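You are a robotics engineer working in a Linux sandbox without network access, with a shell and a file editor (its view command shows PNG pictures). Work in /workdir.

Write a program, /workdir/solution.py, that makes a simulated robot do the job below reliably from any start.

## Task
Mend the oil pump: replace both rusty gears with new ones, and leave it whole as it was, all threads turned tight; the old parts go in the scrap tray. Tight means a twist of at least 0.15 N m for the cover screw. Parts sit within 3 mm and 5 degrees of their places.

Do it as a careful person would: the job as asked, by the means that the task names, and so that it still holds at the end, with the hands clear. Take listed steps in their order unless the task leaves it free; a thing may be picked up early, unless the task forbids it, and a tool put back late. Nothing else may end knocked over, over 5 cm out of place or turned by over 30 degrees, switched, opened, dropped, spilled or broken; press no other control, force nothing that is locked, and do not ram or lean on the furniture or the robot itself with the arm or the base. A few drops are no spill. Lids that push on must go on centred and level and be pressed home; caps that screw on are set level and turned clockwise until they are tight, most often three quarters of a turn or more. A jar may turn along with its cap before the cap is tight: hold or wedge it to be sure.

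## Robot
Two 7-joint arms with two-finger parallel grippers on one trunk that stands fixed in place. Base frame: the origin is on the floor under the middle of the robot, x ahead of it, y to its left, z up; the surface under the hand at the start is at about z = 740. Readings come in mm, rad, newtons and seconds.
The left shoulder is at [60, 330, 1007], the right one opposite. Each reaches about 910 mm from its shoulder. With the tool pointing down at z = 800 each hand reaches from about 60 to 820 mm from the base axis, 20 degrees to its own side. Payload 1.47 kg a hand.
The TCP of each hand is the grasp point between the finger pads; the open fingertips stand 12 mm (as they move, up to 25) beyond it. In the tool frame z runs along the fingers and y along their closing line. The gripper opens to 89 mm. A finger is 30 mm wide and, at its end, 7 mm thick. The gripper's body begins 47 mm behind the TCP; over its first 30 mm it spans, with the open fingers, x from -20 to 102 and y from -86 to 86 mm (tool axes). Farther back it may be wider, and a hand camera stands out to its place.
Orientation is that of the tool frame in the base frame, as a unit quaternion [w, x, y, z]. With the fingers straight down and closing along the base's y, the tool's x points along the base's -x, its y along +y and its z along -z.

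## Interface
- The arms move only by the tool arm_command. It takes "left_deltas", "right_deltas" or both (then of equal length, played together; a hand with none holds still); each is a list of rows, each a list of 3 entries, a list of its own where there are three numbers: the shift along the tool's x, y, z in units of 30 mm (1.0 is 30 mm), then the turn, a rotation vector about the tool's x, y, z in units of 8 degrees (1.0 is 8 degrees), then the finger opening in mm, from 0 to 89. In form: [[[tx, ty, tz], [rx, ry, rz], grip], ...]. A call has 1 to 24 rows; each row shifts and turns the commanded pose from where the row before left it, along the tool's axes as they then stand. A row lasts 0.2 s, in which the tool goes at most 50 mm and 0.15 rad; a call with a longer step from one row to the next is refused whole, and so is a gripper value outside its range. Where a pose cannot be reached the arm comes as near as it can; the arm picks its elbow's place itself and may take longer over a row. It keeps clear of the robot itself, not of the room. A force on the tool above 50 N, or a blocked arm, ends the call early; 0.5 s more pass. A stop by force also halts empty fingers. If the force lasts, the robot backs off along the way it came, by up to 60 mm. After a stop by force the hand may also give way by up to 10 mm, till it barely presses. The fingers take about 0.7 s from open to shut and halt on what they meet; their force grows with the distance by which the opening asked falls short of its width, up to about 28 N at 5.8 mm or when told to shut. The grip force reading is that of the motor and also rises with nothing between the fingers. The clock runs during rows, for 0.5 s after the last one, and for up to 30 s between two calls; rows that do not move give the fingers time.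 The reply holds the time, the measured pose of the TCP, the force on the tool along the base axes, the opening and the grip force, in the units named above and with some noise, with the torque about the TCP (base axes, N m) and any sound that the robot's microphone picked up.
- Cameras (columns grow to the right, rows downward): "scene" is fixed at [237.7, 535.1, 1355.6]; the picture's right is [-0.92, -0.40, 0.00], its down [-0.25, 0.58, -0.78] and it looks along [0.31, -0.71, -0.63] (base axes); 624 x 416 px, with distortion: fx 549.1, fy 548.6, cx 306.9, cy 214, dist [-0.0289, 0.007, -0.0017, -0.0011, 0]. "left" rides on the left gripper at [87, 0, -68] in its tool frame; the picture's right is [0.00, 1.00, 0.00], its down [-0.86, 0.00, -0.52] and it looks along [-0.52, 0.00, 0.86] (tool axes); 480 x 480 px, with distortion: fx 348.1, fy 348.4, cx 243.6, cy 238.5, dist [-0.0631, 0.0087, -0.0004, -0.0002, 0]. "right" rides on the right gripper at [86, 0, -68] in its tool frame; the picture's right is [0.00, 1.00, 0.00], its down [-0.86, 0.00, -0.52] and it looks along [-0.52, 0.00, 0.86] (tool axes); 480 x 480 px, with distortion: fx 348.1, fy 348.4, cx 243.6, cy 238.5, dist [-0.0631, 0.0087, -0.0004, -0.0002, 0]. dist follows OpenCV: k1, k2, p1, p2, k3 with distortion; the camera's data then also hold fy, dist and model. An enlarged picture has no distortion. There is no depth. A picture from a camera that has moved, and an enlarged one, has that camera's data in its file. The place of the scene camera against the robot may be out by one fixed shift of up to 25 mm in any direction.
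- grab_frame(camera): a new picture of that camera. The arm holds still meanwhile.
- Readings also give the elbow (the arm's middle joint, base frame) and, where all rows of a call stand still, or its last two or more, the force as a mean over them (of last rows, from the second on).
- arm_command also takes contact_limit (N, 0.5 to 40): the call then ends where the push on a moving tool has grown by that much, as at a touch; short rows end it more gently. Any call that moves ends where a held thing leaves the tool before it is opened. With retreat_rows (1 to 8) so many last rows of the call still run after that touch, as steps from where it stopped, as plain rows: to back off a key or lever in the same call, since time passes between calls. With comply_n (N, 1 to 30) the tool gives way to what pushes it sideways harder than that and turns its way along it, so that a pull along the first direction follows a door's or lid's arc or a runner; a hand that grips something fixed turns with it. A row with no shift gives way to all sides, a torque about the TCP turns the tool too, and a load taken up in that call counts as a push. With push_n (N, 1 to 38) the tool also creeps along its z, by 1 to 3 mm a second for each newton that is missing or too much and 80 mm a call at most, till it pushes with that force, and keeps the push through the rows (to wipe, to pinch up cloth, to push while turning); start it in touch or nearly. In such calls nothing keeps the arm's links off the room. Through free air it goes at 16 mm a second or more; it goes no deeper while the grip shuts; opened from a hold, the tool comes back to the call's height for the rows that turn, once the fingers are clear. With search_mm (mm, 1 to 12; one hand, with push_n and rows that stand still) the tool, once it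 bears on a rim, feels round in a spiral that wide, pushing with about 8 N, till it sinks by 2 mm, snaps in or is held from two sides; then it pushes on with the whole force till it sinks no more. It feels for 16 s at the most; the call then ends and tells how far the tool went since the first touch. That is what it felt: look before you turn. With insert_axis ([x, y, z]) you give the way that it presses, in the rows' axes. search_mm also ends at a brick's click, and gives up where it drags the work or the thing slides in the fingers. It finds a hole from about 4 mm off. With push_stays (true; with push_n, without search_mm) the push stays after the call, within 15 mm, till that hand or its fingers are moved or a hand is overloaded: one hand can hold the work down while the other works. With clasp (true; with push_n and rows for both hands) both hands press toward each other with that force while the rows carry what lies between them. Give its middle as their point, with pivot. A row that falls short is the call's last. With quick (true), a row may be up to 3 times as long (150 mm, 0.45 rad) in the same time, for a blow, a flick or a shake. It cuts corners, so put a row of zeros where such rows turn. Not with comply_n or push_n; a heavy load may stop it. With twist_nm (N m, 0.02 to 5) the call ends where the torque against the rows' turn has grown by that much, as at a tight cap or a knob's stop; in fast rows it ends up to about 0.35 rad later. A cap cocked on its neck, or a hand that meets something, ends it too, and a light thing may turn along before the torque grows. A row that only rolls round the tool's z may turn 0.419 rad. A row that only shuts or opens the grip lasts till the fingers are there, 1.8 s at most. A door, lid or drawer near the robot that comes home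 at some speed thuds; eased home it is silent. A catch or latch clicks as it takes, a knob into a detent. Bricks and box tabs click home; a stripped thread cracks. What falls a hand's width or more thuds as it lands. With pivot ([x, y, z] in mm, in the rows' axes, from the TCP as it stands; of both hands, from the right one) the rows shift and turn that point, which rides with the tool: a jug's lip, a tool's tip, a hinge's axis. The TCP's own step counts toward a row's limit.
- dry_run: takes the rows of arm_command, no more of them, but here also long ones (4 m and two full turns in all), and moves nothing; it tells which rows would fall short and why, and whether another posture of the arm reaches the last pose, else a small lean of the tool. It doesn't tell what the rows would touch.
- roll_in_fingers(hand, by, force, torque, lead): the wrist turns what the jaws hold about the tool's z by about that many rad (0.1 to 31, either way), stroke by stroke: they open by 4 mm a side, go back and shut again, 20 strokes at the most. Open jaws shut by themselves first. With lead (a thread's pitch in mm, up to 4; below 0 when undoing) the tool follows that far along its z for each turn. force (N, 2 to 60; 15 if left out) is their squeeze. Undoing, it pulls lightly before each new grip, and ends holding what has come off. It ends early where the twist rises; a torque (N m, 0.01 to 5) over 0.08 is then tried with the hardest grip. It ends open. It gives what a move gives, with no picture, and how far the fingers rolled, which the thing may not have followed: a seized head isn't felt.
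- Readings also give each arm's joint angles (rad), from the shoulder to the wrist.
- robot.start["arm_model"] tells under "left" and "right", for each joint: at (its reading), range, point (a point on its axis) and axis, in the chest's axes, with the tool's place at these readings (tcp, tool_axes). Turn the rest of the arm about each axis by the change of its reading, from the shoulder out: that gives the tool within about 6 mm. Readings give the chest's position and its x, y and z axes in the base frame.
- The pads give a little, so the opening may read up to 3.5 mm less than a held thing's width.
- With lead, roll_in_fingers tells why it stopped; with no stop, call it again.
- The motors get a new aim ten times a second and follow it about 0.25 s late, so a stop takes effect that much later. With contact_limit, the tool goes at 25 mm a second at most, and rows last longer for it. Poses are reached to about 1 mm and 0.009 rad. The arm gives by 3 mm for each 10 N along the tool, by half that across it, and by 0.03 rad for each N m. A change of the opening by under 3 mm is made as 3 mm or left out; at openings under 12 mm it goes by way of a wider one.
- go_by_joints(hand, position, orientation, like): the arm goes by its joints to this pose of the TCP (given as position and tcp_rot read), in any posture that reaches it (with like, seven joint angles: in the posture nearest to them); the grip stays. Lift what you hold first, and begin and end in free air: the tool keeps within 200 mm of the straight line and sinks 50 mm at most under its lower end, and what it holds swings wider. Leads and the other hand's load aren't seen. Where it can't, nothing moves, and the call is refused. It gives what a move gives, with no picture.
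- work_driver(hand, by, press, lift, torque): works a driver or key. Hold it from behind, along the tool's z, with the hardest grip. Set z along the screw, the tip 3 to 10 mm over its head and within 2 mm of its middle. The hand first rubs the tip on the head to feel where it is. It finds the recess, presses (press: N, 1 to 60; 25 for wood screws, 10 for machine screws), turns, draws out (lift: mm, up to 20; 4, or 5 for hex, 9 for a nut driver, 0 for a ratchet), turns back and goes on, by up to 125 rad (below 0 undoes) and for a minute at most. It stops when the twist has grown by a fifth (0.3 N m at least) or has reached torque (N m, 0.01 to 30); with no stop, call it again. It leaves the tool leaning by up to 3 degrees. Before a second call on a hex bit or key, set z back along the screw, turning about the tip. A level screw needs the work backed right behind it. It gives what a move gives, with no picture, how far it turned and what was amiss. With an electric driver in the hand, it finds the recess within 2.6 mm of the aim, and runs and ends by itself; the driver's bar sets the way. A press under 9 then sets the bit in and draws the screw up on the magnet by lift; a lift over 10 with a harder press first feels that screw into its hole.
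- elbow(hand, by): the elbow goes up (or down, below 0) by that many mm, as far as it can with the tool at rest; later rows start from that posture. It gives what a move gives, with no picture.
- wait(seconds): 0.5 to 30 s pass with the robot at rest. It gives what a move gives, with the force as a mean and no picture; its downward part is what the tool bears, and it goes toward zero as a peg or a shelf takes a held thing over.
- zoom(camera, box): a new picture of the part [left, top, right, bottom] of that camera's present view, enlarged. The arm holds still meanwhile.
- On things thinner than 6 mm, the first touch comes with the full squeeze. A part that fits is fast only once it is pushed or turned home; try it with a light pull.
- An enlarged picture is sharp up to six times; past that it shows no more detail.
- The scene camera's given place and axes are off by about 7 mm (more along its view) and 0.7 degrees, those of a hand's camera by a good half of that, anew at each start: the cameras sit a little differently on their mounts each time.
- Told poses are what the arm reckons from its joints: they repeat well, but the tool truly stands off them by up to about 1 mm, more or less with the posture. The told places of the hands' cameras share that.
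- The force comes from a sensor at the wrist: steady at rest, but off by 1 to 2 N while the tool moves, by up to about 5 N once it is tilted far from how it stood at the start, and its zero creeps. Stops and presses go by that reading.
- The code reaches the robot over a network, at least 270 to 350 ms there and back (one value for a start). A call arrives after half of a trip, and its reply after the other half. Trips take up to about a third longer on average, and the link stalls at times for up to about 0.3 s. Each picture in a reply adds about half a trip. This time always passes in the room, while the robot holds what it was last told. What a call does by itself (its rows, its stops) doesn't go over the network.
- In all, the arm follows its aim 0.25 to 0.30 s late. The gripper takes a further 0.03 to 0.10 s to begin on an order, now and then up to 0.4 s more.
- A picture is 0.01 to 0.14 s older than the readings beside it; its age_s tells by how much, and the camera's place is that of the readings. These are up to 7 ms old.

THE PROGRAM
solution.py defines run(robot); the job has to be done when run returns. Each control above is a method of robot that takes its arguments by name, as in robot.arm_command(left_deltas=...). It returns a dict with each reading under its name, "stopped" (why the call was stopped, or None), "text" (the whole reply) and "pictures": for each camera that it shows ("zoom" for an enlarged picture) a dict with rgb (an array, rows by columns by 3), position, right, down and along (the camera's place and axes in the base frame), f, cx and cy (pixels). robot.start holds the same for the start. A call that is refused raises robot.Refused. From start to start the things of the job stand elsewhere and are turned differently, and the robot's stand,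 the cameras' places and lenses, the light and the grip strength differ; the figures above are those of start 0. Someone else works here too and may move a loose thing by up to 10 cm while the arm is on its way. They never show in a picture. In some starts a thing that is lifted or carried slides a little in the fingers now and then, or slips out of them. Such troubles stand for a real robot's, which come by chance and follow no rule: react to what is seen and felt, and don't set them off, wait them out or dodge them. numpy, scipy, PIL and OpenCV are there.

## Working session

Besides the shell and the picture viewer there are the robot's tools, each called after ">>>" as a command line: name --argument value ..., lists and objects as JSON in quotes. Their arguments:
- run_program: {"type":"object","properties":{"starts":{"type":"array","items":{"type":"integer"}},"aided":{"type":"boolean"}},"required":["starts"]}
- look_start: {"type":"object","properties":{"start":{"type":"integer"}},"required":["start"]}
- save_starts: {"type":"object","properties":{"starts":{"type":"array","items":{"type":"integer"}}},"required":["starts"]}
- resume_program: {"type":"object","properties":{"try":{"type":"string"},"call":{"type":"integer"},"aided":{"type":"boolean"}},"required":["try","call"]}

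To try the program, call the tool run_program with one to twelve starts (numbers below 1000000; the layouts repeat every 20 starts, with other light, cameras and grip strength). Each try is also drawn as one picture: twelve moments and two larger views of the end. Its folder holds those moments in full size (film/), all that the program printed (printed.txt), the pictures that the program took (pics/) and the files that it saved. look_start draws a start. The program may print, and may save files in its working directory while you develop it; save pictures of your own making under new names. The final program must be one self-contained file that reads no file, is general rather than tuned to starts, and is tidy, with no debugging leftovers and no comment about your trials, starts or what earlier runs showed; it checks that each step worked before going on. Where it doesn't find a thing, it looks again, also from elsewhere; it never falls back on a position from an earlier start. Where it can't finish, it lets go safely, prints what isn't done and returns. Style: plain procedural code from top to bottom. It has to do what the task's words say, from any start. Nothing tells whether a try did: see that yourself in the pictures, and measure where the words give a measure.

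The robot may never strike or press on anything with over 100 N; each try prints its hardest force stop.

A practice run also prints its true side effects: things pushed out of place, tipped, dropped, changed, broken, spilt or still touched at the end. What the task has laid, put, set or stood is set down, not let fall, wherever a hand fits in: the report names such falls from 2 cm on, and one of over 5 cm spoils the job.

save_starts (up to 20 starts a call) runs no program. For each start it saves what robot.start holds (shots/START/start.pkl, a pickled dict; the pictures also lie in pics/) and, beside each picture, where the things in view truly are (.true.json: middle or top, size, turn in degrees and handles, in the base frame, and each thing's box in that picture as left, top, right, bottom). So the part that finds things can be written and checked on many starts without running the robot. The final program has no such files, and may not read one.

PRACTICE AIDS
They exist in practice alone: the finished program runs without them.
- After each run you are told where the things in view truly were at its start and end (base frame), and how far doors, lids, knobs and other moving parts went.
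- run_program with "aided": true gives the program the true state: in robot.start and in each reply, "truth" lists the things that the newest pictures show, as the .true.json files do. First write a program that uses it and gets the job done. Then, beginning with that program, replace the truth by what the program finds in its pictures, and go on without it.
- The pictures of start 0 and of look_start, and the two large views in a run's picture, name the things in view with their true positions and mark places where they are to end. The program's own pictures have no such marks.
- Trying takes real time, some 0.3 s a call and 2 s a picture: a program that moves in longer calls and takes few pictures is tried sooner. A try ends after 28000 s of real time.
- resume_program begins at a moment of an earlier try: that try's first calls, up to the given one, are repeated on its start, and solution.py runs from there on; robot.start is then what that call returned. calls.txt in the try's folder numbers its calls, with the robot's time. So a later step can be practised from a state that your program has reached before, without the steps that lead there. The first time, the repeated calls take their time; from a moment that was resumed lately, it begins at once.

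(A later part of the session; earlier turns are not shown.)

```bash
cd /workdir && cat dev/lib0.py && cat dev/vz.py && cat dev/lay.py && cat dev/mont.py
```

```text
import numpy as np, cv2, pickle, json, time
from scipy.spatial.transform import Rotation as Rot

S = {}
def quat2R(q): return Rot.from_quat([q[1], q[2], q[3], q[0]]).as_matrix()
def R2quat(R):
    q = Rot.from_matrix(R).as_quat(); return [float(q[3]), float(q[0]), float(q[1]), float(q[2])]
def Rz(d): return Rot.from_euler('z', d, degrees=True).as_matrix()
def Ry(d): return Rot.from_euler('y', d, degrees=True).as_matrix()
def Rx(d): return Rot.from_euler('x', d, degrees=True).as_matrix()
DOWN = np.diag([-1., 1, -1])
def down(yaw=0, pitch=0): return Rz(yaw) @ Ry(pitch) @ DOWN
def init(robot):
    S['robot'] = robot; S['r'] = robot.start; S['n'] = 0
    S['grip'] = {h: (0 if robot.start[h + '_gripper_force'] > 10 else min(89, max(0, robot.start[h + '_width']))) for h in ('left', 'right')}
    S['cmd'] = {h: pose(h) for h in ('left', 'right')}
    for h in ('left', 'right'):
        R = pose(h)[1]; y = np.degrees(np.arctan2(-R[0, 1], R[1, 1])); S['yaw' + h] = fit_yaw(h, pose(h)[0], y)
def pose(h='right'):
    r = S['r']; return np.array(r[h + '_position'], float), quat2R(r[h + '_tcp_rot'])
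def call(name, **k):
    r = getattr(S['robot'], name)(**k)
    if 'right_position' in r: S['r'] = r
    return r
def rows_to(p0, R0, p1, R1, g, step=40, astep=0.13):
    rv = Rot.from_matrix(R0.T @ R1).as_rotvec()
    if np.linalg.norm(p1 - p0) < 0.01 and np.linalg.norm(rv[:2]) < 1e-5: astep = 0.4; rv[:2] = 0; p1 = p0
    n = max(1, int(np.ceil(max(np.linalg.norm(p1 - p0) / step, np.linalg.norm(rv) / astep))))
    rows = []; R = R0
    for i in range(n):
        rows.append([[float(x) for x in R.T @ (p1 - p0) / n / 30], [float(x) for x in np.degrees(rv) / n / 8], float(g)])
        R = R @ Rot.from_rotvec(rv / n).as_matrix()
    return rows
def play(rows, h='right', **k):
    for i in range(0, len(rows), 24):
        p, R = S['cmd'][h]; path = [(p, R)]
        for t, w, g in rows[i:i + 24]:
            p = p + R @ np.array(t) * 30; R = R @ Rot.from_rotvec(np.array(w) * 8, degrees=True).as_matrix(); path.append((p, R))
        r = call('arm_command', **{h + '_deltas': rows[i:i + 24]}, **k)
        S['grip'][h] = g
        pm, Rm = pose(h)
        F = Rm.T @ np.array(r[h + '_ft_force']); rest = pm - Rm @ (F * [0.15, 0.15, 0.3])
        if r['stopped'] and 'row\'s line' in r['stopped']:
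            n = int(r['stopped'].split('row ')[1].split()[0]); (pa, Ra), (pb, Rb) = path[n - 1], path[n]
            d = path[-1][0] - path[0][0]
            if np.linalg.norm(d) > 0.1 and np.allclose(Ra, Rb, atol=1e-4): p = pa + d * ((pm - pa) @ d) / (d @ d); R = Ra
            else: p, R = pm, Rm
        elif r['stopped']: p, R = pm, Rm
        elif 'push_n' in k or 'comply_n' in k: p = rest
        elif np.linalg.norm(F) < 1.5:
            e = pm - p; p = p + e * (1 if np.linalg.norm(e) > 1.3 else 0.25)
            e = Rot.from_matrix(R.T @ Rm).as_rotvec(); R = R @ Rot.from_rotvec(e * (1 if np.linalg.norm(e) > 0.02 else 0.2)).as_matrix()
        S['cmd'][h] = p, R
        if r['stopped']: break
    return r
def move(p, R=None, g=None, h='right', step=40, **k):
    p0, R0 = S['cmd'][h]
    if R is None: R = R0
    return play(rows_to(p0, R0, np.array(p, float), R, S['grip'][h] if g is None else g, step), h, **k)
def turn_rows(deg, g, dz=0, amax=23):
    n = int(np.ceil(abs(deg) / amax))
    return [[[0, 0, dz / n / 30], [0, 0, deg / n / 8], float(g)] for _ in range(n)]
def zrow(dz, g): return [[[0, 0, dz / 30], [0, 0, 0], float(g)]]
def grip(g, h='right'):
    S['grip'][h] = g
    return call('arm_command', **{h + '_deltas': [[[0, 0, 0], [0, 0, 0], float(g)]]})
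def st(tag='', h='right'):
    r = S['r']; p, R = pose(h)
    print(tag, 't', r['time_s'], 'p', r[h + '_position'], 'rv', np.round(Rot.from_matrix(R @ DOWN.T).as_rotvec(degrees=True), 1).tolist(), 'F', r[h + '_ft_force'], 'T', r[h + '_wrist_torque'], 'w', r[h + '_width'], 'gf', r[h + '_gripper_force'], 'stop', (r['stopped'] or '')[:90])
def truth(name, r=None):
    return [t for t in (r or S['robot'].start)['truth'] if t['name'] == name and 'centre' in t]
def project(c, P):
    d = np.atleast_2d(P) - c['position']
    x = d @ c['right'] / (d @ c['along']); y = d @ c['down'] / (d @ c['along'])
    if 'dist' in c:
        k1, k2, p1, p2, k3 = c['dist']; r2 = x * x + y * y; f = 1 + k1 * r2 + k2 * r2 * r2
        x, y = x * f + 2 * p1 * x * y + p2 * (r2 + 2 * x * x), y * f + p1 * (r2 + 2 * y * y) + 2 * p2 * x * y
    return np.stack([c['cx'] + c['f'] * x, c['cy'] + c.get('fy', c['f']) * y], -1)
def save(tag, pic, r, h='right'):
    d = dict(pic); d['tcp'] = pose(h); d['truth'] = r.get('truth')
    pickle.dump(d, open(tag + '.pkl', 'wb'))
    cv2.imwrite(tag + '.png', pic['rgb'][..., ::-1])
def shot(tag, cam='right'):
    r = call('grab_frame', camera=cam); save(tag, r['pictures'][cam], r); return r['pictures'][cam]
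def zoom(tag, box, cam='right'):
    r = call('zoom', camera=cam, box=[int(b) for b in box]); save(tag, r['pictures']['zoom'], r); return r['pictures']['zoom']
def zoom_at(tag, pic, P, half, cam='right'):
    u, v = project(pic, P)[0]
    u = min(max(u, half), 480 - half); v = min(max(v, half), 480 - half)
    return zoom(tag, [u - half, v - half, u + half, v + half], cam)
def look_pose(P, dist, R):
    cam = np.array([86.5, 0, -68]); al = np.array([-0.517, 0, 0.856])
    return np.array(P) - R @ (cam + al * dist)
def fine(p, R=None, h='right', n=3, tol=0.15, **k):
    for i in range(n):
        r = move(p, R, h=h, **k)
        if np.linalg.norm(pose(h)[0] - p) < tol: break
    return r
def note(r):
    print('   >>', ' | '.join(l for l in r['text'].split('\n') if not l.startswith(('left', 'right_', 'chest', 'time_s', 'right joints'))))
def tr(names=('cover screw',)):
    r = call('grab_frame', camera='right')
    print('   truth', [(t['name'], t['centre'], t['yaw'], t['tilt']) for t in r['truth'] if t['name'] in names and 'centre' in t])
    return r
SH = {'left': np.array([60., 330, 1007]), 'right': np.array([60., -330, 1007])}
def azim(h, p): return np.degrees(np.arctan2(p[1] - SH[h][1], p[0] - SH[h][0]))
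def fit_yaw(h, p, yaw, period=360, near=None):
    az = azim(h, p); s = 1 if h == 'left' else -1
    c = [yaw + k * period for k in range(-720 // period, 720 // period + 1) if -10 < s * (yaw + k * period - az) < 350]
    near = S.get('yaw' + h, 0) if near is None else near
    return min(c, key=lambda y: abs(y - near))
def goto(h, p, yaw, g=None, pitch=0, **k):
    p0, R0 = S['cmd'][h]; y0 = S.get('yaw' + h, 0); p = np.array(p, float)
    g = S['grip'][h] if g is None else g
    rows = []
    n = int(abs(yaw - y0) // 100) + 1
    tilt0 = Rot.from_matrix(down(y0).T @ R0).as_rotvec(); tilt1 = Rot.from_matrix(down(yaw).T @ down(yaw, pitch)).as_rotvec()
    pa, Ra = p0, R0
    for i in range(1, n + 1):
        pb = p0 + (p - p0) * i / n; Rb = down(y0 + (yaw - y0) * i / n) @ Rot.from_rotvec(tilt0 + (tilt1 - tilt0) * i / n).as_matrix()
        rows += rows_to(pa, Ra, pb, Rb, g, 45, 0.145); pa, Ra = pb, Rb
    S['yaw' + h] = yaw
    return play(rows, h, **k)
def hshot(h, tag, P=None, half=60):
    r = call('grab_frame', camera=h); pic = r['pictures'][h]; save(tag, pic, r, h)
    if P is not None:
        u, v = project(pic, P)[0]; u = min(max(u, half), 480 - half); v = min(max(v, half), 480 - half)
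        r2 = call('zoom', camera=h, box=[int(x) for x in (u - half, v - half, u + half, v + half)]); save(tag + 'z', r2['pictures']['zoom'], r2, h)
    print('   truth', tag, [(t['name'][-5:], t['centre'], t['yaw'], t['tilt']) for t in r.get('truth', []) if t['name'] in S.get('watch', ()) and 'centre' in t])
    return r
import pickle, sys, glob, json, time
for f in sorted(glob.glob('/workdir/src/[a-d]_*.py')): exec(open(f).read())
def load(path, corr=None):
    d = pickle.load(open(path if path.endswith('.pkl') else path + '.pkl', 'rb'))
    if 'image' in d: return d
    rgb = d['rgb']; im = rgb.astype(np.float32)
    A = np.array([d['right'], d['down'], d['along']], float).T; u, _, vt = np.linalg.svd(A)
    op = np.ones(rgb.shape[:2], np.float32); op[:2] = op[-2:] = 0; op[:, :2] = op[:, -2:] = 0
    p = dict(rgb=rgb, image=im / 160, camera=(np.array(d['position'], float), u @ vt), focal=np.array([d['f'], d.get('fy', d['f'])]), centre=np.array([d['cx'], d['cy']]), dist=d.get('dist', [0] * 5), open=op, truth=d.get('truth'), tcp=d.get('tcp'))
    return p if corr is None else corrected(p, corr)
def tru(p, name): return [t for t in p['truth'] if t['name'] == name and 'centre' in t]
def ortho(p, centre, half, step):
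    return sample(p['rgb'], to_pixels(p, ground(np.array(centre, float), half, step)))
def overlay(p, items, k=2, col=(0, 255, 0)):
    im = cv2.resize(p['rgb'], None, fx=k, fy=k, interpolation=cv2.INTER_CUBIC)
    for body, pose in items:
        i = seen_edges(body, pose, p['camera'][0])
        a, b = [(to_pixels(p, placed(pose, body['points'][i] + s * body['steps'][i])) + 0.5) * k - 0.5 for s in (-0.25, 0.25)]
        for q, r in zip(a, b): cv2.line(im, tuple(int(x) for x in q * 16), tuple(int(x) for x in r * 16), col, 1, cv2.LINE_AA, 4)
    return im
def sheet(path, ims, cols, size=None, labels=None):
    size = size or ims[0].shape[1]
    h = int(size * ims[0].shape[0] / ims[0].shape[1])
    out = np.zeros((h * ((len(ims) - 1) // cols + 1), size * cols, 3), np.uint8)
    for i, im in enumerate(ims):
        if im.dtype != np.uint8: im = (np.clip(im, 0, 1) * 255).astype(np.uint8)
        if im.ndim == 2: im = np.dstack([im] * 3)
        t = cv2.resize(im, (size, h), interpolation=cv2.INTER_AREA if im.shape[1] > size else cv2.INTER_CUBIC).copy()
        if labels: cv2.putText(t, str(labels[i]), (3, 14), 0, 0.45, (255, 255, 0), 1)
        out[i // cols * h:(i // cols + 1) * h, i % cols * size:(i % cols + 1) * size] = t
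    cv2.imwrite(path, out[..., ::-1])
def gridded(p, centre, half, step, every=5):
    im = ortho(p, centre, half, step).copy(); n = im.shape[0]; c = n // 2
    for k in range(-int(half // every), int(half // every) + 1):
        x = int(round(c + k * every / step))
        if 0 <= x < n:
            col = (255, 0, 0) if k == 0 else (0, 255, 255) if k % 2 == 0 else (0, 120, 120)
            im[x, ::4] = col; im[::4, x] = col
    return im
def dimfit(build, q, free, sets, spacing, reaches, verbose=True):
    """sets: list of dict(arrange, spreads, n). joint fit of dims"""
    for reach in reaches:
        sol = build(q); B = shape(sol, spacing)
        # sample -> vertex weights
        V = np.vstack(sol); W = []; base = 0
        for corners in sol:
            hull = ConvexHull(corners)
            for face, others in enumerate(hull.neighbors):
                for k, other in enumerate(others):
                    if other < face or hull.equations[face, :3] @ hull.equations[other, :3] > 0.9999: continue
                    ia, ib = np.delete(hull.simplices[face], k); c = int(np.ceil(length(corners[ib] - corners[ia]) / spacing))
                    W += [(base + ia, base + ib, (i + .5) / c) for i in range(c)]
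            base += len(corners)
        W = np.array(W); ia, ib, fr = W[:, 0].astype(int), W[:, 1].astype(int), W[:, 2:]
        D = []
        for k in free:
            dV = (np.vstack(build(dict(q, **{k: q[k] + 0.01}))) - V) / 0.01; D.append(dV[ia] * (1 - fr) + dV[ib] * fr)
        H = np.eye(len(free)) * 2.0; g = np.zeros(len(free)); shares = []
        for S in sets:
            n0 = S['n']; ar = S['arrange']
            n, sh = fit(B, lambda n: ar(n + n0), S['spreads'], [reach] * 2); S['n'] = n = n + n0; shares.append(sh)
            pose, pics = ar(n); Jl, Jd, r = [], [], []
            alt = [ar(n + 0.01 * e) for e in np.eye(len(n))]
            for j, p in enumerate(pics):
                t = trace_edges(B, pose, p, reach); idx = seen_edges(B, pose, p['camera'][0])
                f = lambda p, pose, pts: ((to_pixels(p, placed(pose, pts)) - t['pixels']) * t['normals']).sum(1)
                m = f(p, pose, t['points']); w = np.sqrt(t['weights'] / (1 + (m / max(t['grain'], .35 * reach)) ** 2))
                Jl.append(np.array([(f(a[1][j], a[0], t['points']) - m) / 0.01 * w for a in alt]).T)
                Jd.append(np.array([(f(p, pose, t['points'] + 0.01 * d[idx]) - m) / 0.01 * w for d in D]).T); r.append(m * w)
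            Jl, Jd, r = np.vstack(Jl), np.vstack(Jd), np.concatenate(r)
            A = np.linalg.inv(Jl.T @ Jl + np.diag(0.25 / np.array(S['spreads']) ** 2))
            H += Jd.T @ Jd - Jd.T @ Jl @ A @ Jl.T @ Jd; g += Jd.T @ r - Jd.T @ Jl @ A @ Jl.T @ r
        st = -np.linalg.solve(H, g)
        for k, d in zip(free, st): q[k] += d
        if verbose: print(reach, 'share %.3f' % np.mean(shares), {k: round(float(q[k]), 2) for k in free})
    return q
import os
CAL = pickle.load(open('/workdir/dev/cal2.pkl', 'rb')) if os.path.exists('/workdir/dev/cal2.pkl') else {}
MNT = {}
def rundir(s): return glob.glob(f'/workdir/runs/01[45]_start{s}/')[0]
def mount(s, h):
    if (s, h) not in MNT:
        ps = [load(rundir(s) + f'cal{h}_{i}') for i in range(3)]
        A = np.vstack([np.c_[p['tcp'][1], np.eye(3)] for p in ps]); y = np.concatenate([p['camera'][0] - p['tcp'][0] for p in ps])
        x = np.linalg.lstsq(np.vstack([A, [0, 0, 0, 0, 0, 1]]), np.r_[y, 0], rcond=None)[0]
        MNT[s, h] = (x[:3], Rotation.from_matrix([p['tcp'][1].T @ p['camera'][1] for p in ps]).mean().as_matrix()), x[3:]
    return MNT[s, h]
def ld(s, name, h='right', cal=True):
    p = load(rundir(s) + name)
    try: m, b = mount(s, h)
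    except Exception: return p
    p['camera'] = (p['camera'][0] - b, p['camera'][1]); R = p['camera'][1] @ m[1].T
    p['tool'] = (p['camera'][0] - R @ m[0], R)
    return corrected(p, CAL[s, h][0]) if cal and (s, h) in CAL else p
STARTS = (24, 25, 26, 27, 28, 29, 30, 31, 32, 33, 35)
np.set_printoptions(suppress=True, linewidth=200)
import json,glob
def lay(s):
    T={}
    for c in ('scene','right','left'):
        for t in json.load(open(f'shots/{s}/pics/000_{c}.true.json'))['things']:
            if 'centre' in t: T[(t['name'],tuple(t['centre']))]=t
    return list(T.values())
if __name__=='__main__':
  for s in range(20):
    L=lay(s)
    def f(n): return ' '.join('(%d,%d,%d|%d,%d)'%(*t['centre'],t['yaw'],t['tilt']) for t in L if t['name']==n)
    def g(n): return ' '.join('(%d,%d|%d)'%(*t['centre'][:2],t['yaw']) for t in L if n in t['name'])
    print(s,'P',g('pump cover'),'K',g('hex key'),'KB',g('key block'),'GB',g('gear block'),'T',g('scrap tray'),'L',g('leaflet'),'G',f('new gear'))
  print(set(t['name'] for s in range(20) for t in lay(s)))
import sys, cv2, numpy as np
out, cols, *fs = sys.argv[1:]
cols = int(cols); size = 480
if fs[0].isdigit(): size = int(fs.pop(0))
ims = []
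for f in fs:
    im = cv2.imread(f)
    if im is None: print('missing', f); continue
    s = size / max(im.shape[:2]); im = cv2.resize(im, None, fx=s, fy=s, interpolation=cv2.INTER_AREA if s < 1 else cv2.INTER_CUBIC)
    t = np.zeros((size, size, 3), np.uint8); t[:im.shape[0], :im.shape[1]] = im[:size, :size]
    cv2.putText(t, '/'.join(f.split('/')[-2:])[:-4], (3, 12), 0, 0.42, (0, 255, 255), 1); ims.append(t)
while len(ims) % cols: ims.append(np.zeros_like(ims[0]))
cv2.imwrite(out, np.vstack([np.hstack(ims[i:i + cols]) for i in range(0, len(ims), cols)]))
```

```bash
cd /workdir && cat dev/e10.py && echo ------- && cat dev/e11.py && echo ------ && cat dev/e12.py && echo ----- && cat dev/e14.py
```

```text
def undo(h, P, tipz):
    az = azim(h, P)
    y0 = fit_yaw(h, P, 0, 60, near=(az - 290 if h == 'right' else az + 50))
    goto(h, [P[0], P[1], 840 + tipz], S['yaw' + h]); goto(h, [P[0], P[1], 840 + tipz], y0)
    goto(h, [P[0], P[1], 829 + tipz], y0)
    hshot(h, 'over%d' % P[1], [P[0], P[1], 826], 40)
    r = move([P[0], P[1], 816 + tipz], h=h, contact_limit=5, step=2); st('seat', h)
    r = play(turn_rows(-0.1, 0) * 3, h, push_n=6, search_mm=2) if pose(h)[0][2] > 823.5 + tipz else None
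    if r: st('search', h); note(r)
    z = pose(h)[0][2]; print('depth', 826 + tipz - z)
    rise = 0
    for i in range(11):
        dz = min(8, rise + 0.833) - rise; rise += dz
        play(zrow(-0.6, 0) + turn_rows(-240, 0, amax=24) + zrow(-8, 0) + zrow(0, 0) + turn_rows(240, 0, amax=24) + zrow(8.6 - dz, 0), h); st('stroke', h)
        if i in (2, 10): hshot(h, 'u%d_%d' % (P[1], i))
    play(zrow(-12, 0), h)
def run(robot):
    init(robot); t0 = time.time()
    S['watch'] = ('cover screw', 'hex key')
    C = np.array(truth('pump cover')[0]['centre']); h = 'left' if C[1] > 0 else 'right'; o = 'left' if h == 'right' else 'right'
    move([250, 380 * (1 if o == 'left' else -1), 1100], h=o)
    k = truth('hex key')[0]; K = np.array(k['centre']); ky = fit_yaw(h, K, k['yaw'], 180)
    goto(h, [K[0], K[1], 900], ky, g=40); hshot(h, 'k0', K, 100)
    goto(h, [K[0], K[1], 815], ky, contact_limit=4); grip(0, h); st('key', h)
    goto(h, [K[0], K[1], 910], ky); hshot(h, 'k1', [K[0], K[1], 841], 40)
    for s in (-1, 1):
        undo(h, [C[0], C[1] + 44 * s], 69); print('real', time.time() - t0)
    goto(h, pose(h)[0], ky); goto(h, [K[0], K[1], 910], ky); goto(h, [K[0], K[1], 853], ky); st('', h)
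    goto(h, [K[0], K[1], 812], ky, contact_limit=4); st('key in', h); grip(40, h); goto(h, [K[0], K[1], 900], ky); hshot(h, 'k2')
    print('real', time.time() - t0)
-------
def weigh(h, tag):
    r = call('wait', seconds=0.5); st(tag, h)
def run(robot):
    init(robot); t0 = time.time(); h = 'right'
    S['watch'] = ('cover screw', 'pump cover', 'wear plate', 'rusty gear')
    C = np.array([500., -70])
    for yaw in (0, -90, -180):
        goto(h, look_pose([500, -70, 810], 220, down(yaw)), yaw, g=89); hshot(h, 'p%d' % yaw, [500, -70, 800], 120)
    goto(h, [500, -70, 880], -90, g=70); hshot(h, 'c0')
    goto(h, [500, -70, 826], -90, contact_limit=4); grip(0, h); st('cover', h)
    goto(h, [500, -70, 875], -90, step=5) if 0 else goto(h, [500, -70, 875], -90, contact_limit=10); weigh(h, 'up'); hshot(h, 'c1', [500, -70, 860], 120)
    goto(h, [370, 20, 875], -90); goto(h, [370, 20, 790], -90); hshot(h, 'c2')
    goto(h, [370, 20, 758], -90, contact_limit=5); st('down', h); grip(70, h); goto(h, [370, 20, 860], -90); hshot(h, 'c3', [370, 20, 756], 120)
    goto(h, look_pose([500, -70, 800], 200, down(0)), 0); hshot(h, 'w0', [500, -70, 800], 120)
    goto(h, [500, -70, 880], -90); goto(h, [500, -70, 819.5], -90, contact_limit=4); grip(0, h); st('plate', h)
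    goto(h, [500, -70, 860], -90, contact_limit=10); weigh(h, 'up'); hshot(h, 'w1', [500, -70, 835], 120)
    goto(h, [370, 150, 860], -90); goto(h, [370, 150, 780], -90)
    goto(h, [370, 150, 758], -90, contact_limit=4); st('down', h); grip(70, h); goto(h, [370, 150, 860], -90); hshot(h, 'w2', [370, 150, 746], 120)
    for yaw in (0, -90):
        goto(h, look_pose([500, -70, 796], 190, down(yaw)), yaw, g=40); r = hshot(h, 'h%d' % yaw, [500, -70, 796], 80)
    print([t for t in r['truth'] if 'gear' in t['name']])
    print('real', time.time() - t0)
------
def run(robot):
    init(robot); t0 = time.time(); h = 'right'
    S['watch'] = ('rusty gear',)
    goto(h, [500, -55, 850], -90, g=24); goto(h, [500, -55, 822.5], -90, contact_limit=4); grip(0, h); st('gear', h)
    goto(h, [500, -55, 865], -90, contact_limit=10); st('up', h); hshot(h, 'g1', [500, -55, 838], 60)
    for dx, dy, a in ((0, 0, 0), (1, 0, 0), (2, 0, 0), (0, 1.5, 0), (0, 0, 7), (0, 0, 12), (0, 0, 18)):
        goto(h, [500 + dx, -55 + dy, 848], -90 + a)
        goto(h, [500 + dx, -55 + dy, 820], -90 + a, contact_limit=4); st('try %s %s %s' % (dx, dy, a), h)
        goto(h, [500 + dx, -55 + dy, 848], -90 + a)
    hshot(h, 'g2')
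    goto(h, [500, -55, 870], -90); goto(h, look_pose([500, -70, 796], 190, down(0)) + [0, 0, 0], 0); hshot(h, 'g3', [500, -70, 790], 80)
    goto(h, [500, -55, 870], -90); goto(h, [500, -55, 848], -90); goto(h, [500, -55, 820], -90, contact_limit=4); st('in', h); grip(22, h)
    S['watch'] = ('cover screw', 'pump cover', 'wear plate', 'rusty gear')
    goto(h, [500, -55, 880], -90, g=22); goto(h, [371, 150, 880], -90, g=66); goto(h, [371, 150, 780], -90); goto(h, [371, 150, 763.4], -90, contact_limit=4); grip(0, h); st('plate', h)
    goto(h, [371, 150, 860], -90); goto(h, [500, -70, 860], -90)
    for dx, dy, a in ((2, 0, 0), (0, 1.2, 0), (0, 0, 3), (0, 0, 0)):
        goto(h, [500 + dx, -70 + dy, 840], -90 + a)
        goto(h, [500 + dx, -70 + dy, 816], -90 + a, contact_limit=4); st('ptry %s %s %s' % (dx, dy, a), h)
        if dx or dy or a: goto(h, [500 + dx, -70 + dy, 840], -90 + a)
    grip(66, h); goto(h, [500, -70, 880], -90); hshot(h, 'w3')
    goto(h, [370, 20, 880], -90); goto(h, [370, 20, 790], -90); goto(h, [370, 20, 764.5], -90, contact_limit=4); grip(0, h); st('cover', h)
    goto(h, [370, 20, 875], -90); goto(h, [500, -70, 875], -90)
    for dx, dy, a in ((2, 0, 0), (0, 1.2, 0), (0, 0, 0)):
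        goto(h, [500 + dx, -70 + dy, 846], -90 + a)
        goto(h, [500 + dx, -70 + dy, 822], -90 + a, contact_limit=5); st('ctry %s %s %s' % (dx, dy, a), h); hshot(h, 'c4_%d' % dx)
        if dx or dy or a: goto(h, [500 + dx, -70 + dy, 846], -90 + a)
    grip(66, h); goto(h, [500, -70, 900], -90); hshot(h, 'c5')
    print('real', time.time() - t0)
-----
def raw(h, rows, **k):
    p, R = S['cmd'][h]
    for t, w, g in rows:
        p = p + R @ np.array(t) * 30; R = R @ Rot.from_rotvec(np.array(w) * 8, degrees=True).as_matrix()
    S['cmd'][h] = p, R
    return call('arm_command', **{h + '_deltas': rows}, **k)
def err(h):
    p, R = pose(h); pc, Rc = S['cmd'][h]
    return np.round(p - pc, 1).tolist(), np.round(Rot.from_matrix(R @ Rc.T).as_rotvec(degrees=True), 2).tolist()
def go(h, p, yaw, step=40, still=0, waits=2, tag=''):
    t = S['r']['time_s']
    rows = rows_to(*S['cmd'][h], np.array(p, float), down(yaw), 40, step) + zrow(0, 40) * still
    for i in range(0, len(rows), 24): raw(h, rows[i:i + 24])
    out = [err(h)]; t = S['r']['time_s'] - t
    for i in range(waits): call('wait', seconds=0.5); out.append(err(h))
    print(tag, p, yaw, 'rows', len(rows), 'dt %.1f' % t, *out)
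def run(robot):
    init(robot); h = 'right'
    go(h, [500, -100, 950], -30, tag='fast')
    go(h, [600, -100, 900], -30, tag='fast')
    go(h, [450, -250, 900], -30, still=1, tag='still1')
    go(h, [600, -100, 900], -30, still=2, tag='still2')
    go(h, [600, -100, 900], -150, tag='roll')
    go(h, [600, -100, 900], -270, still=1, tag='roll1')
    go(h, [600, -100, 900], -150, still=2, tag='roll2')
    go(h, [600, -100, 880], -150, step=10, tag='slow')
    for d in (0.3, 0.6, 0.9, 1.2, 0.9, 0.6, 0.3, 0): go(h, [600 + d, -100 + d, 880], -150, waits=1, tag='tiny')
    for d in (1, 0, -1, 0): go(h, [600, -100, 885], -150, waits=0, tag='up'); go(h, [600 + d * .4, -100 + d * .4, 880], -150, waits=1, tag='dn')
    go(h, [600, -100, 900], -30, tag='roll')
    go(h, [780, -50, 900], -30, tag='far'); note(S['r'])
    go(h, [650, -50, 900], -30, tag='back')
    go(h, [400, -20, 800], -30)
    r = raw(h, zrow(10, 40) * 5, contact_limit=3); print(r['stopped'], pose(h)[0], r['right_ft_force'])
    for i in range(2): call('wait', seconds=0.5); print(pose(h)[0], S['r']['right_ft_force'])
    raw(h, zrow(-20, 40) + zrow(0, 40) * 2); print(pose(h)[0], err(h))
    r = call('dry_run', right_deltas=[[[-15, 0, 0], [0, 0, 0], 40]]); print(r)
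    r = call('dry_run', right_deltas=[[[0, 0, -2], [0, 0, 0], 40], [[0, 0, 0], [0, 0, -20], 40]]); print(r)
```

View /workdir/start0/pics/000_scene.png

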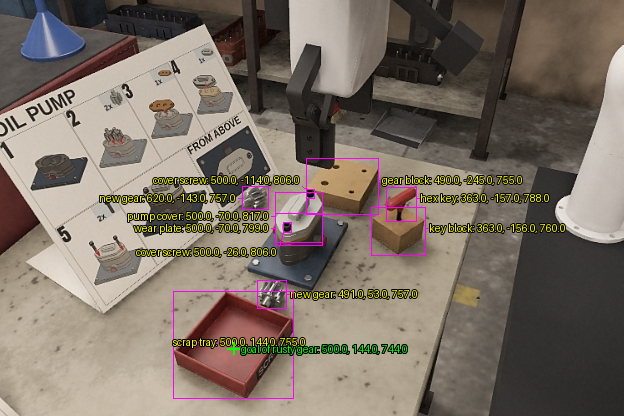

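```bash
cd /workdir && python3 dev/lay.py && cat dev/e13.py && ls /tmp/t*.py
```

```text
0 P (500,-70|-90) K (363,-157|-116) KB (363,-156|-116) GB (490,-245|-90) T (500,144|-95) L  G (491,53,757|1,90) (620,-143,757|-28,90)
1 P (600,80|-90) K (452,-98|-96) KB (452,-98|-96) GB (590,-95|-90) T (589,287|-75) L  G (516,70,764|-173,0) (698,-70,764|180,0)
2 P (650,-20|-90) K (533,-267|-119) KB (533,-267|-119) GB (536,-65|-82) T (587,148|-46) L  G (746,-279,764|138,0) (562,-150,757|10,90)
3 P (600,30|-90) K (439,-176|-86) KB (439,-176|-86) GB (674,-121|-74) T (527,223|-75) L  G (651,-213,764|143,0) (506,-11,764|34,0)
4 P (550,80|-90) K (409,-63|-102) KB (409,-63|-102) GB (609,-91|-89) T (467,259|-119) L  G (453,45,764|-66,0) (526,-76,757|-91,90)
5 P (650,-20|-90) K (565,-202|-103) KB (565,-202|-103) GB (684,-200|-71) T (584,143|-125) L  G (649,-112,758|168,88) (542,-20,758|27,125)
6 P (650,-70|-90) K (541,-185|-90) KB (541,-185|-90) GB  T (665,124|-88) L  G (732,-345,764|-171,0) (532,-41,758|31,125)
7 P (600,-20|-90) K (437,-229|-86) KB (437,-229|-86) GB (576,-225|-115) T (500,162|-55) L  G (634,-312,757|85,90) (683,-144,764|-164,0)
8 P (600,-20|-90) K (438,-142|-65) KB (438,-142|-65) GB (611,-249|-94) T (558,162|-79) L  G (688,-145,764|-126,0) (539,-268,764|143,0)
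9 P (600,30|-90) K (418,-149|-118) KB (418,-149|-118) GB (590,-145|-90) T (524,257|-100) L  G (697,48,764|51,0) (683,-62,764|-125,0)
10 P (600,-120|-90) K (443,-379|-114) KB (443,-379|-114) GB (590,-295|-90) T (679,31|-84) L  G (629,-396,764|-104,0) (700,-294,764|-23,0)
11 P (650,30|-90) K (511,-151|-118) KB (511,-151|-118) GB (640,-145|-90) T  L  G (757,0,764|-151,0) (538,-23,758|146,125)
12 P (500,80|-90) K (353,-40|-128) KB (353,-40|-128) GB (490,-95|-90) T (575,230|-82) L  G (584,78,764|119,0) (579,9,764|-105,0)
13 P (600,-70|-90) K (413,-312|-89) KB (413,-312|-89) GB (590,-245|-90) T (533,115|-104) L  G (702,-276,764|-156,0) (482,-95,758|37,125)
14 P (500,80|-90) K (316,-71|-103) KB (316,-71|-103) GB (490,-95|-90) T (415,251|33) L  G (415,70,764|180,0) (604,-122,764|124,0)
15 P (650,30|-90) K (503,-83|-93) KB (503,-83|-93) GB (660,-125|-84) T (698,214|-61) L  G (747,-223,764|90,0) (742,-100,758|99,90)
16 P (500,-70|-90) K (310,-149|-76) KB (310,-149|-76) GB (561,-258|-64) T (491,88|-117) L  G (419,-161,764|3,0) (655,-297,764|159,0)
17 P (500,-70|-90) K (317,-305|-91) KB (317,-305|-91) GB (490,-245|-90) T (443,136|-118) L  G (496,-327,764|-110,0) (419,-121,764|-47,0)
18 P (550,-70|-90) K (367,-283|-79) KB (367,-283|-79) GB (534,-264|-117) T (486,70|-75) L  G (511,-178,761|10,42) (471,-348,758|152,125)
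19 P (600,-20|-90) K (458,-203|-82) KB (458,-203|-82) GB (590,-195|-90) T (620,202|-102) L  G (682,-100,764|-131,0) (501,-11,764|-162,0)
{'silver bearing shell', 'cover screw', 'wear plate', 'key block', 'new gear', 'copper bearing shell', 'hex key', 'pump cover', 'rod flange nut', 'short wrist pin', 'gear block', 'shell board', 'scrap tray'}
def clamp(h, p, rmax):
    p = np.array(p, float); d = p[:2] - SH[h][:2]; r = np.linalg.norm(d)
    if r > rmax: p[:2] = SH[h][:2] + d * rmax / r
    return p
def rad(h, p): return np.linalg.norm(np.array(p[:2]) - SH[h][:2])
def park(h):
    p = S['cmd'][h][0]
    if p[2] < 950: goto(h, clamp(h, [p[0] - 20, p[1], 960], 650), S['yaw' + h])
    s = 1 if h == 'left' else -1
    goto(h, [280, 400 * s, 1080], 50 * s, g=89)
def pic(h, tag, P=None, half=60, full=True):
    r = call('grab_frame', camera=h); p = r['pictures'][h]; save(tag, p, r, h)
    if P is not None:
        u, v = project(p, P)[0]; u = min(max(u, half), 480 - half); v = min(max(v, half), 480 - half)
        r2 = call('zoom', camera=h, box=[int(x) for x in (u - half, v - half, u + half, v + half)]); save(tag + 'z', r2['pictures']['zoom'], r2, h)
    return r
def near(r, name, P):
    c = [t for t in r['truth'] if t['name'] == name and 'centre' in t]
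    return min(c, key=lambda t: np.linalg.norm(np.array(t['centre']) - P)) if c else None
def rel(h, tag, r, name):
    p, R = pose(h); t = near(r, name, p)
    print(tag, 't', S['r']['time_s'], 'w', S['r'][h + '_width'], 'rel', t and (np.round(R.T @ (np.array(t['centre']) - p), 1).tolist(), round((t['yaw'] - S['yaw' + h] + 180) % 360 - 180), t['tilt']))
def chk(h, tag, r):
    if r['stopped']: print('  STOP', tag, S['r']['time_s'], r['stopped'][:100], pose(h)[0]); note(r)
def carry(h, tag, name, P, z1, tipd):
    y = S['yaw' + h]
    rel(h, tag + ' gripped', pic(h, tag + '_a', pose(h)[0] + [0, 0, -tipd], 90), name)
    chk(h, 'lift', goto(h, [P[0], P[1], z1], y)); rel(h, tag + ' lifted', pic(h, tag + '_b', pose(h)[0] + [0, 0, -tipd], 90), name)
    Q = clamp(h, [S['C'][0] - 150, S['C'][1] + 20, z1], 660)
    chk(h, 'carry', goto(h, Q, y)); chk(h, 'carry2', goto(h, clamp(h, [S['C'][0], S['C'][1], z1], 680), y)); rel(h, tag + ' carried', pic(h, tag + '_c', pose(h)[0] + [0, 0, -tipd], 90), name)
    chk(h, 'back', goto(h, [P[0], P[1], z1], y)); rel(h, tag + ' back', pic(h, tag + '_d'), name)
def run(robot):
    init(robot); t0 = time.time()
    for c in ('left', 'right', 'scene'): save('s0' + c, robot.start['pictures'][c], robot.start)
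    C = np.array(truth('pump cover')[0]['centre']); S['C'] = C; px, py = C[:2]
    T = list(robot.start['truth'])
    goto('left', [330, 300, 1090], 0); goto('right', [330, -300, 1090], 0)
    for h, dy in (('right', -200), ('left', 130)):
        for i, dx in enumerate((-150, 0)):
            goto(h, clamp(h, [px + dx, py + dy, 1090], 590), 0); r = pic(h, 's%d%s' % (i + 1, h)); T += r['truth']
        park(h)
    G = []
    for t in T:
        if t['name'] == 'new gear' and all(np.linalg.norm(np.array(t['centre']) - g['centre']) > 10 for g in G): G.append(t)
    ph = 'left' if py > 0 else 'right'
    for h in ('left', 'right'):
        s = 1 if h == 'left' else -1
        P = clamp(h, [px, py, 905], 680); az = azim(h, P)
        goto(h, clamp(h, [px - 40, py, 980], 650), az + s * 50); pic(h, 'cal%s_hi' % h, [px, py, 800], 110)
        for i in range(3):
            chk(h, 'cal', goto(h, P, az + s * (50 + 120 * i))); pic(h, 'cal%s_%d' % (h, i), [px, py, 800], 150)
        if h == 'left':
            if ph == 'left': key(h)
            park(h)
    h = 'right'
    if ph == 'right': key(h)
    for i, g in enumerate(G):
        P = np.array(g['centre'])
        goto(h, S['cmd'][h][0] * [1, 1, 0] + [0, 0, 885], S['yaw' + h])
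        for j, (dx, dy, y) in enumerate(((-25, -65, -20), (-10, 65, -20), (-20, -15, -80))):
            chk(h, 'view', goto(h, clamp(h, [P[0] + dx, P[1] + dy, 870], 690), y, g=89)); r = pic(h, 'g%d_%d' % (i, j), P, 65)
            t = near(r, 'new gear', P)
            if t and np.linalg.norm(t['centre'] - P) > 3: print('MOVED gear', P, t['centre'], t['tilt'], S['r']['time_s']); P = np.array(t['centre']); g = t
        if g['tilt'] == 0 and rad(h, P) < 695:
            goto(h, [P[0], P[1], 870], -20, g=30); goto(h, [P[0], P[1], 835], -20); r = pic(h, 'g%d_h' % i, P, 80)
            t = near(r, 'new gear', P)
            if t and np.linalg.norm(t['centre'] - P) > 3: print('MOVED gear late', P, t['centre'], t['tilt'], S['r']['time_s']); goto(h, [P[0], P[1], 880], -20); continue
            chk(h, 'down', goto(h, [P[0], P[1], 801], -20, contact_limit=4)); grip(0, h)
            carry(h, 'G%d' % i, 'new gear', P, 905, 40)
            goto(h, [P[0], P[1], 815], -20); goto(h, [P[0], P[1], 799], -20, contact_limit=3); grip(30, h); goto(h, [P[0], P[1], 880], -20)
    print('real', time.time() - t0)
def key(h):
    k = truth('hex key')[0]; K = np.array(k['centre']); ky = fit_yaw(h, K, k['yaw'], 180)
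    goto(h, [K[0], K[1], 905], ky, g=40); r = pic(h, 'k0', [K[0], K[1], 810], 130)
    t = near(r, 'hex key', K)
    if np.linalg.norm(t['centre'] - K) > 3: print('MOVED key', K, t['centre'], t['tilt'], S['r']['time_s']); return
    goto(h, [K[0], K[1], 862], ky); r = pic(h, 'k1')
    t = near(r, 'hex key', K)
    if np.linalg.norm(t['centre'] - K) > 3: print('MOVED key late', K, t['centre'], t['tilt'], S['r']['time_s']); goto(h, [K[0], K[1], 905], ky); return
    chk(h, 'down', goto(h, [K[0], K[1], 815], ky, contact_limit=4)); grip(0, h)
    carry(h, 'K', 'hex key', K, 912, 55)
    goto(h, [K[0], K[1], 855], ky); goto(h, [K[0], K[1], 812], ky, contact_limit=4); st('key in', h)
    if pose(h)[0][2] > 820: play(zrow(0, 0) * 3, h, push_n=8, search_mm=3); st('key search', h)
    grip(40, h); goto(h, [K[0], K[1], 905], ky)
/tmp/t1.py
/tmp/t2.py
/tmp/t3.py
/tmp/t4.py
/tmp/t5.py
/tmp/t6.py
/tmp/t7.py
/tmp/t8.py
/tmp/t9.py
```

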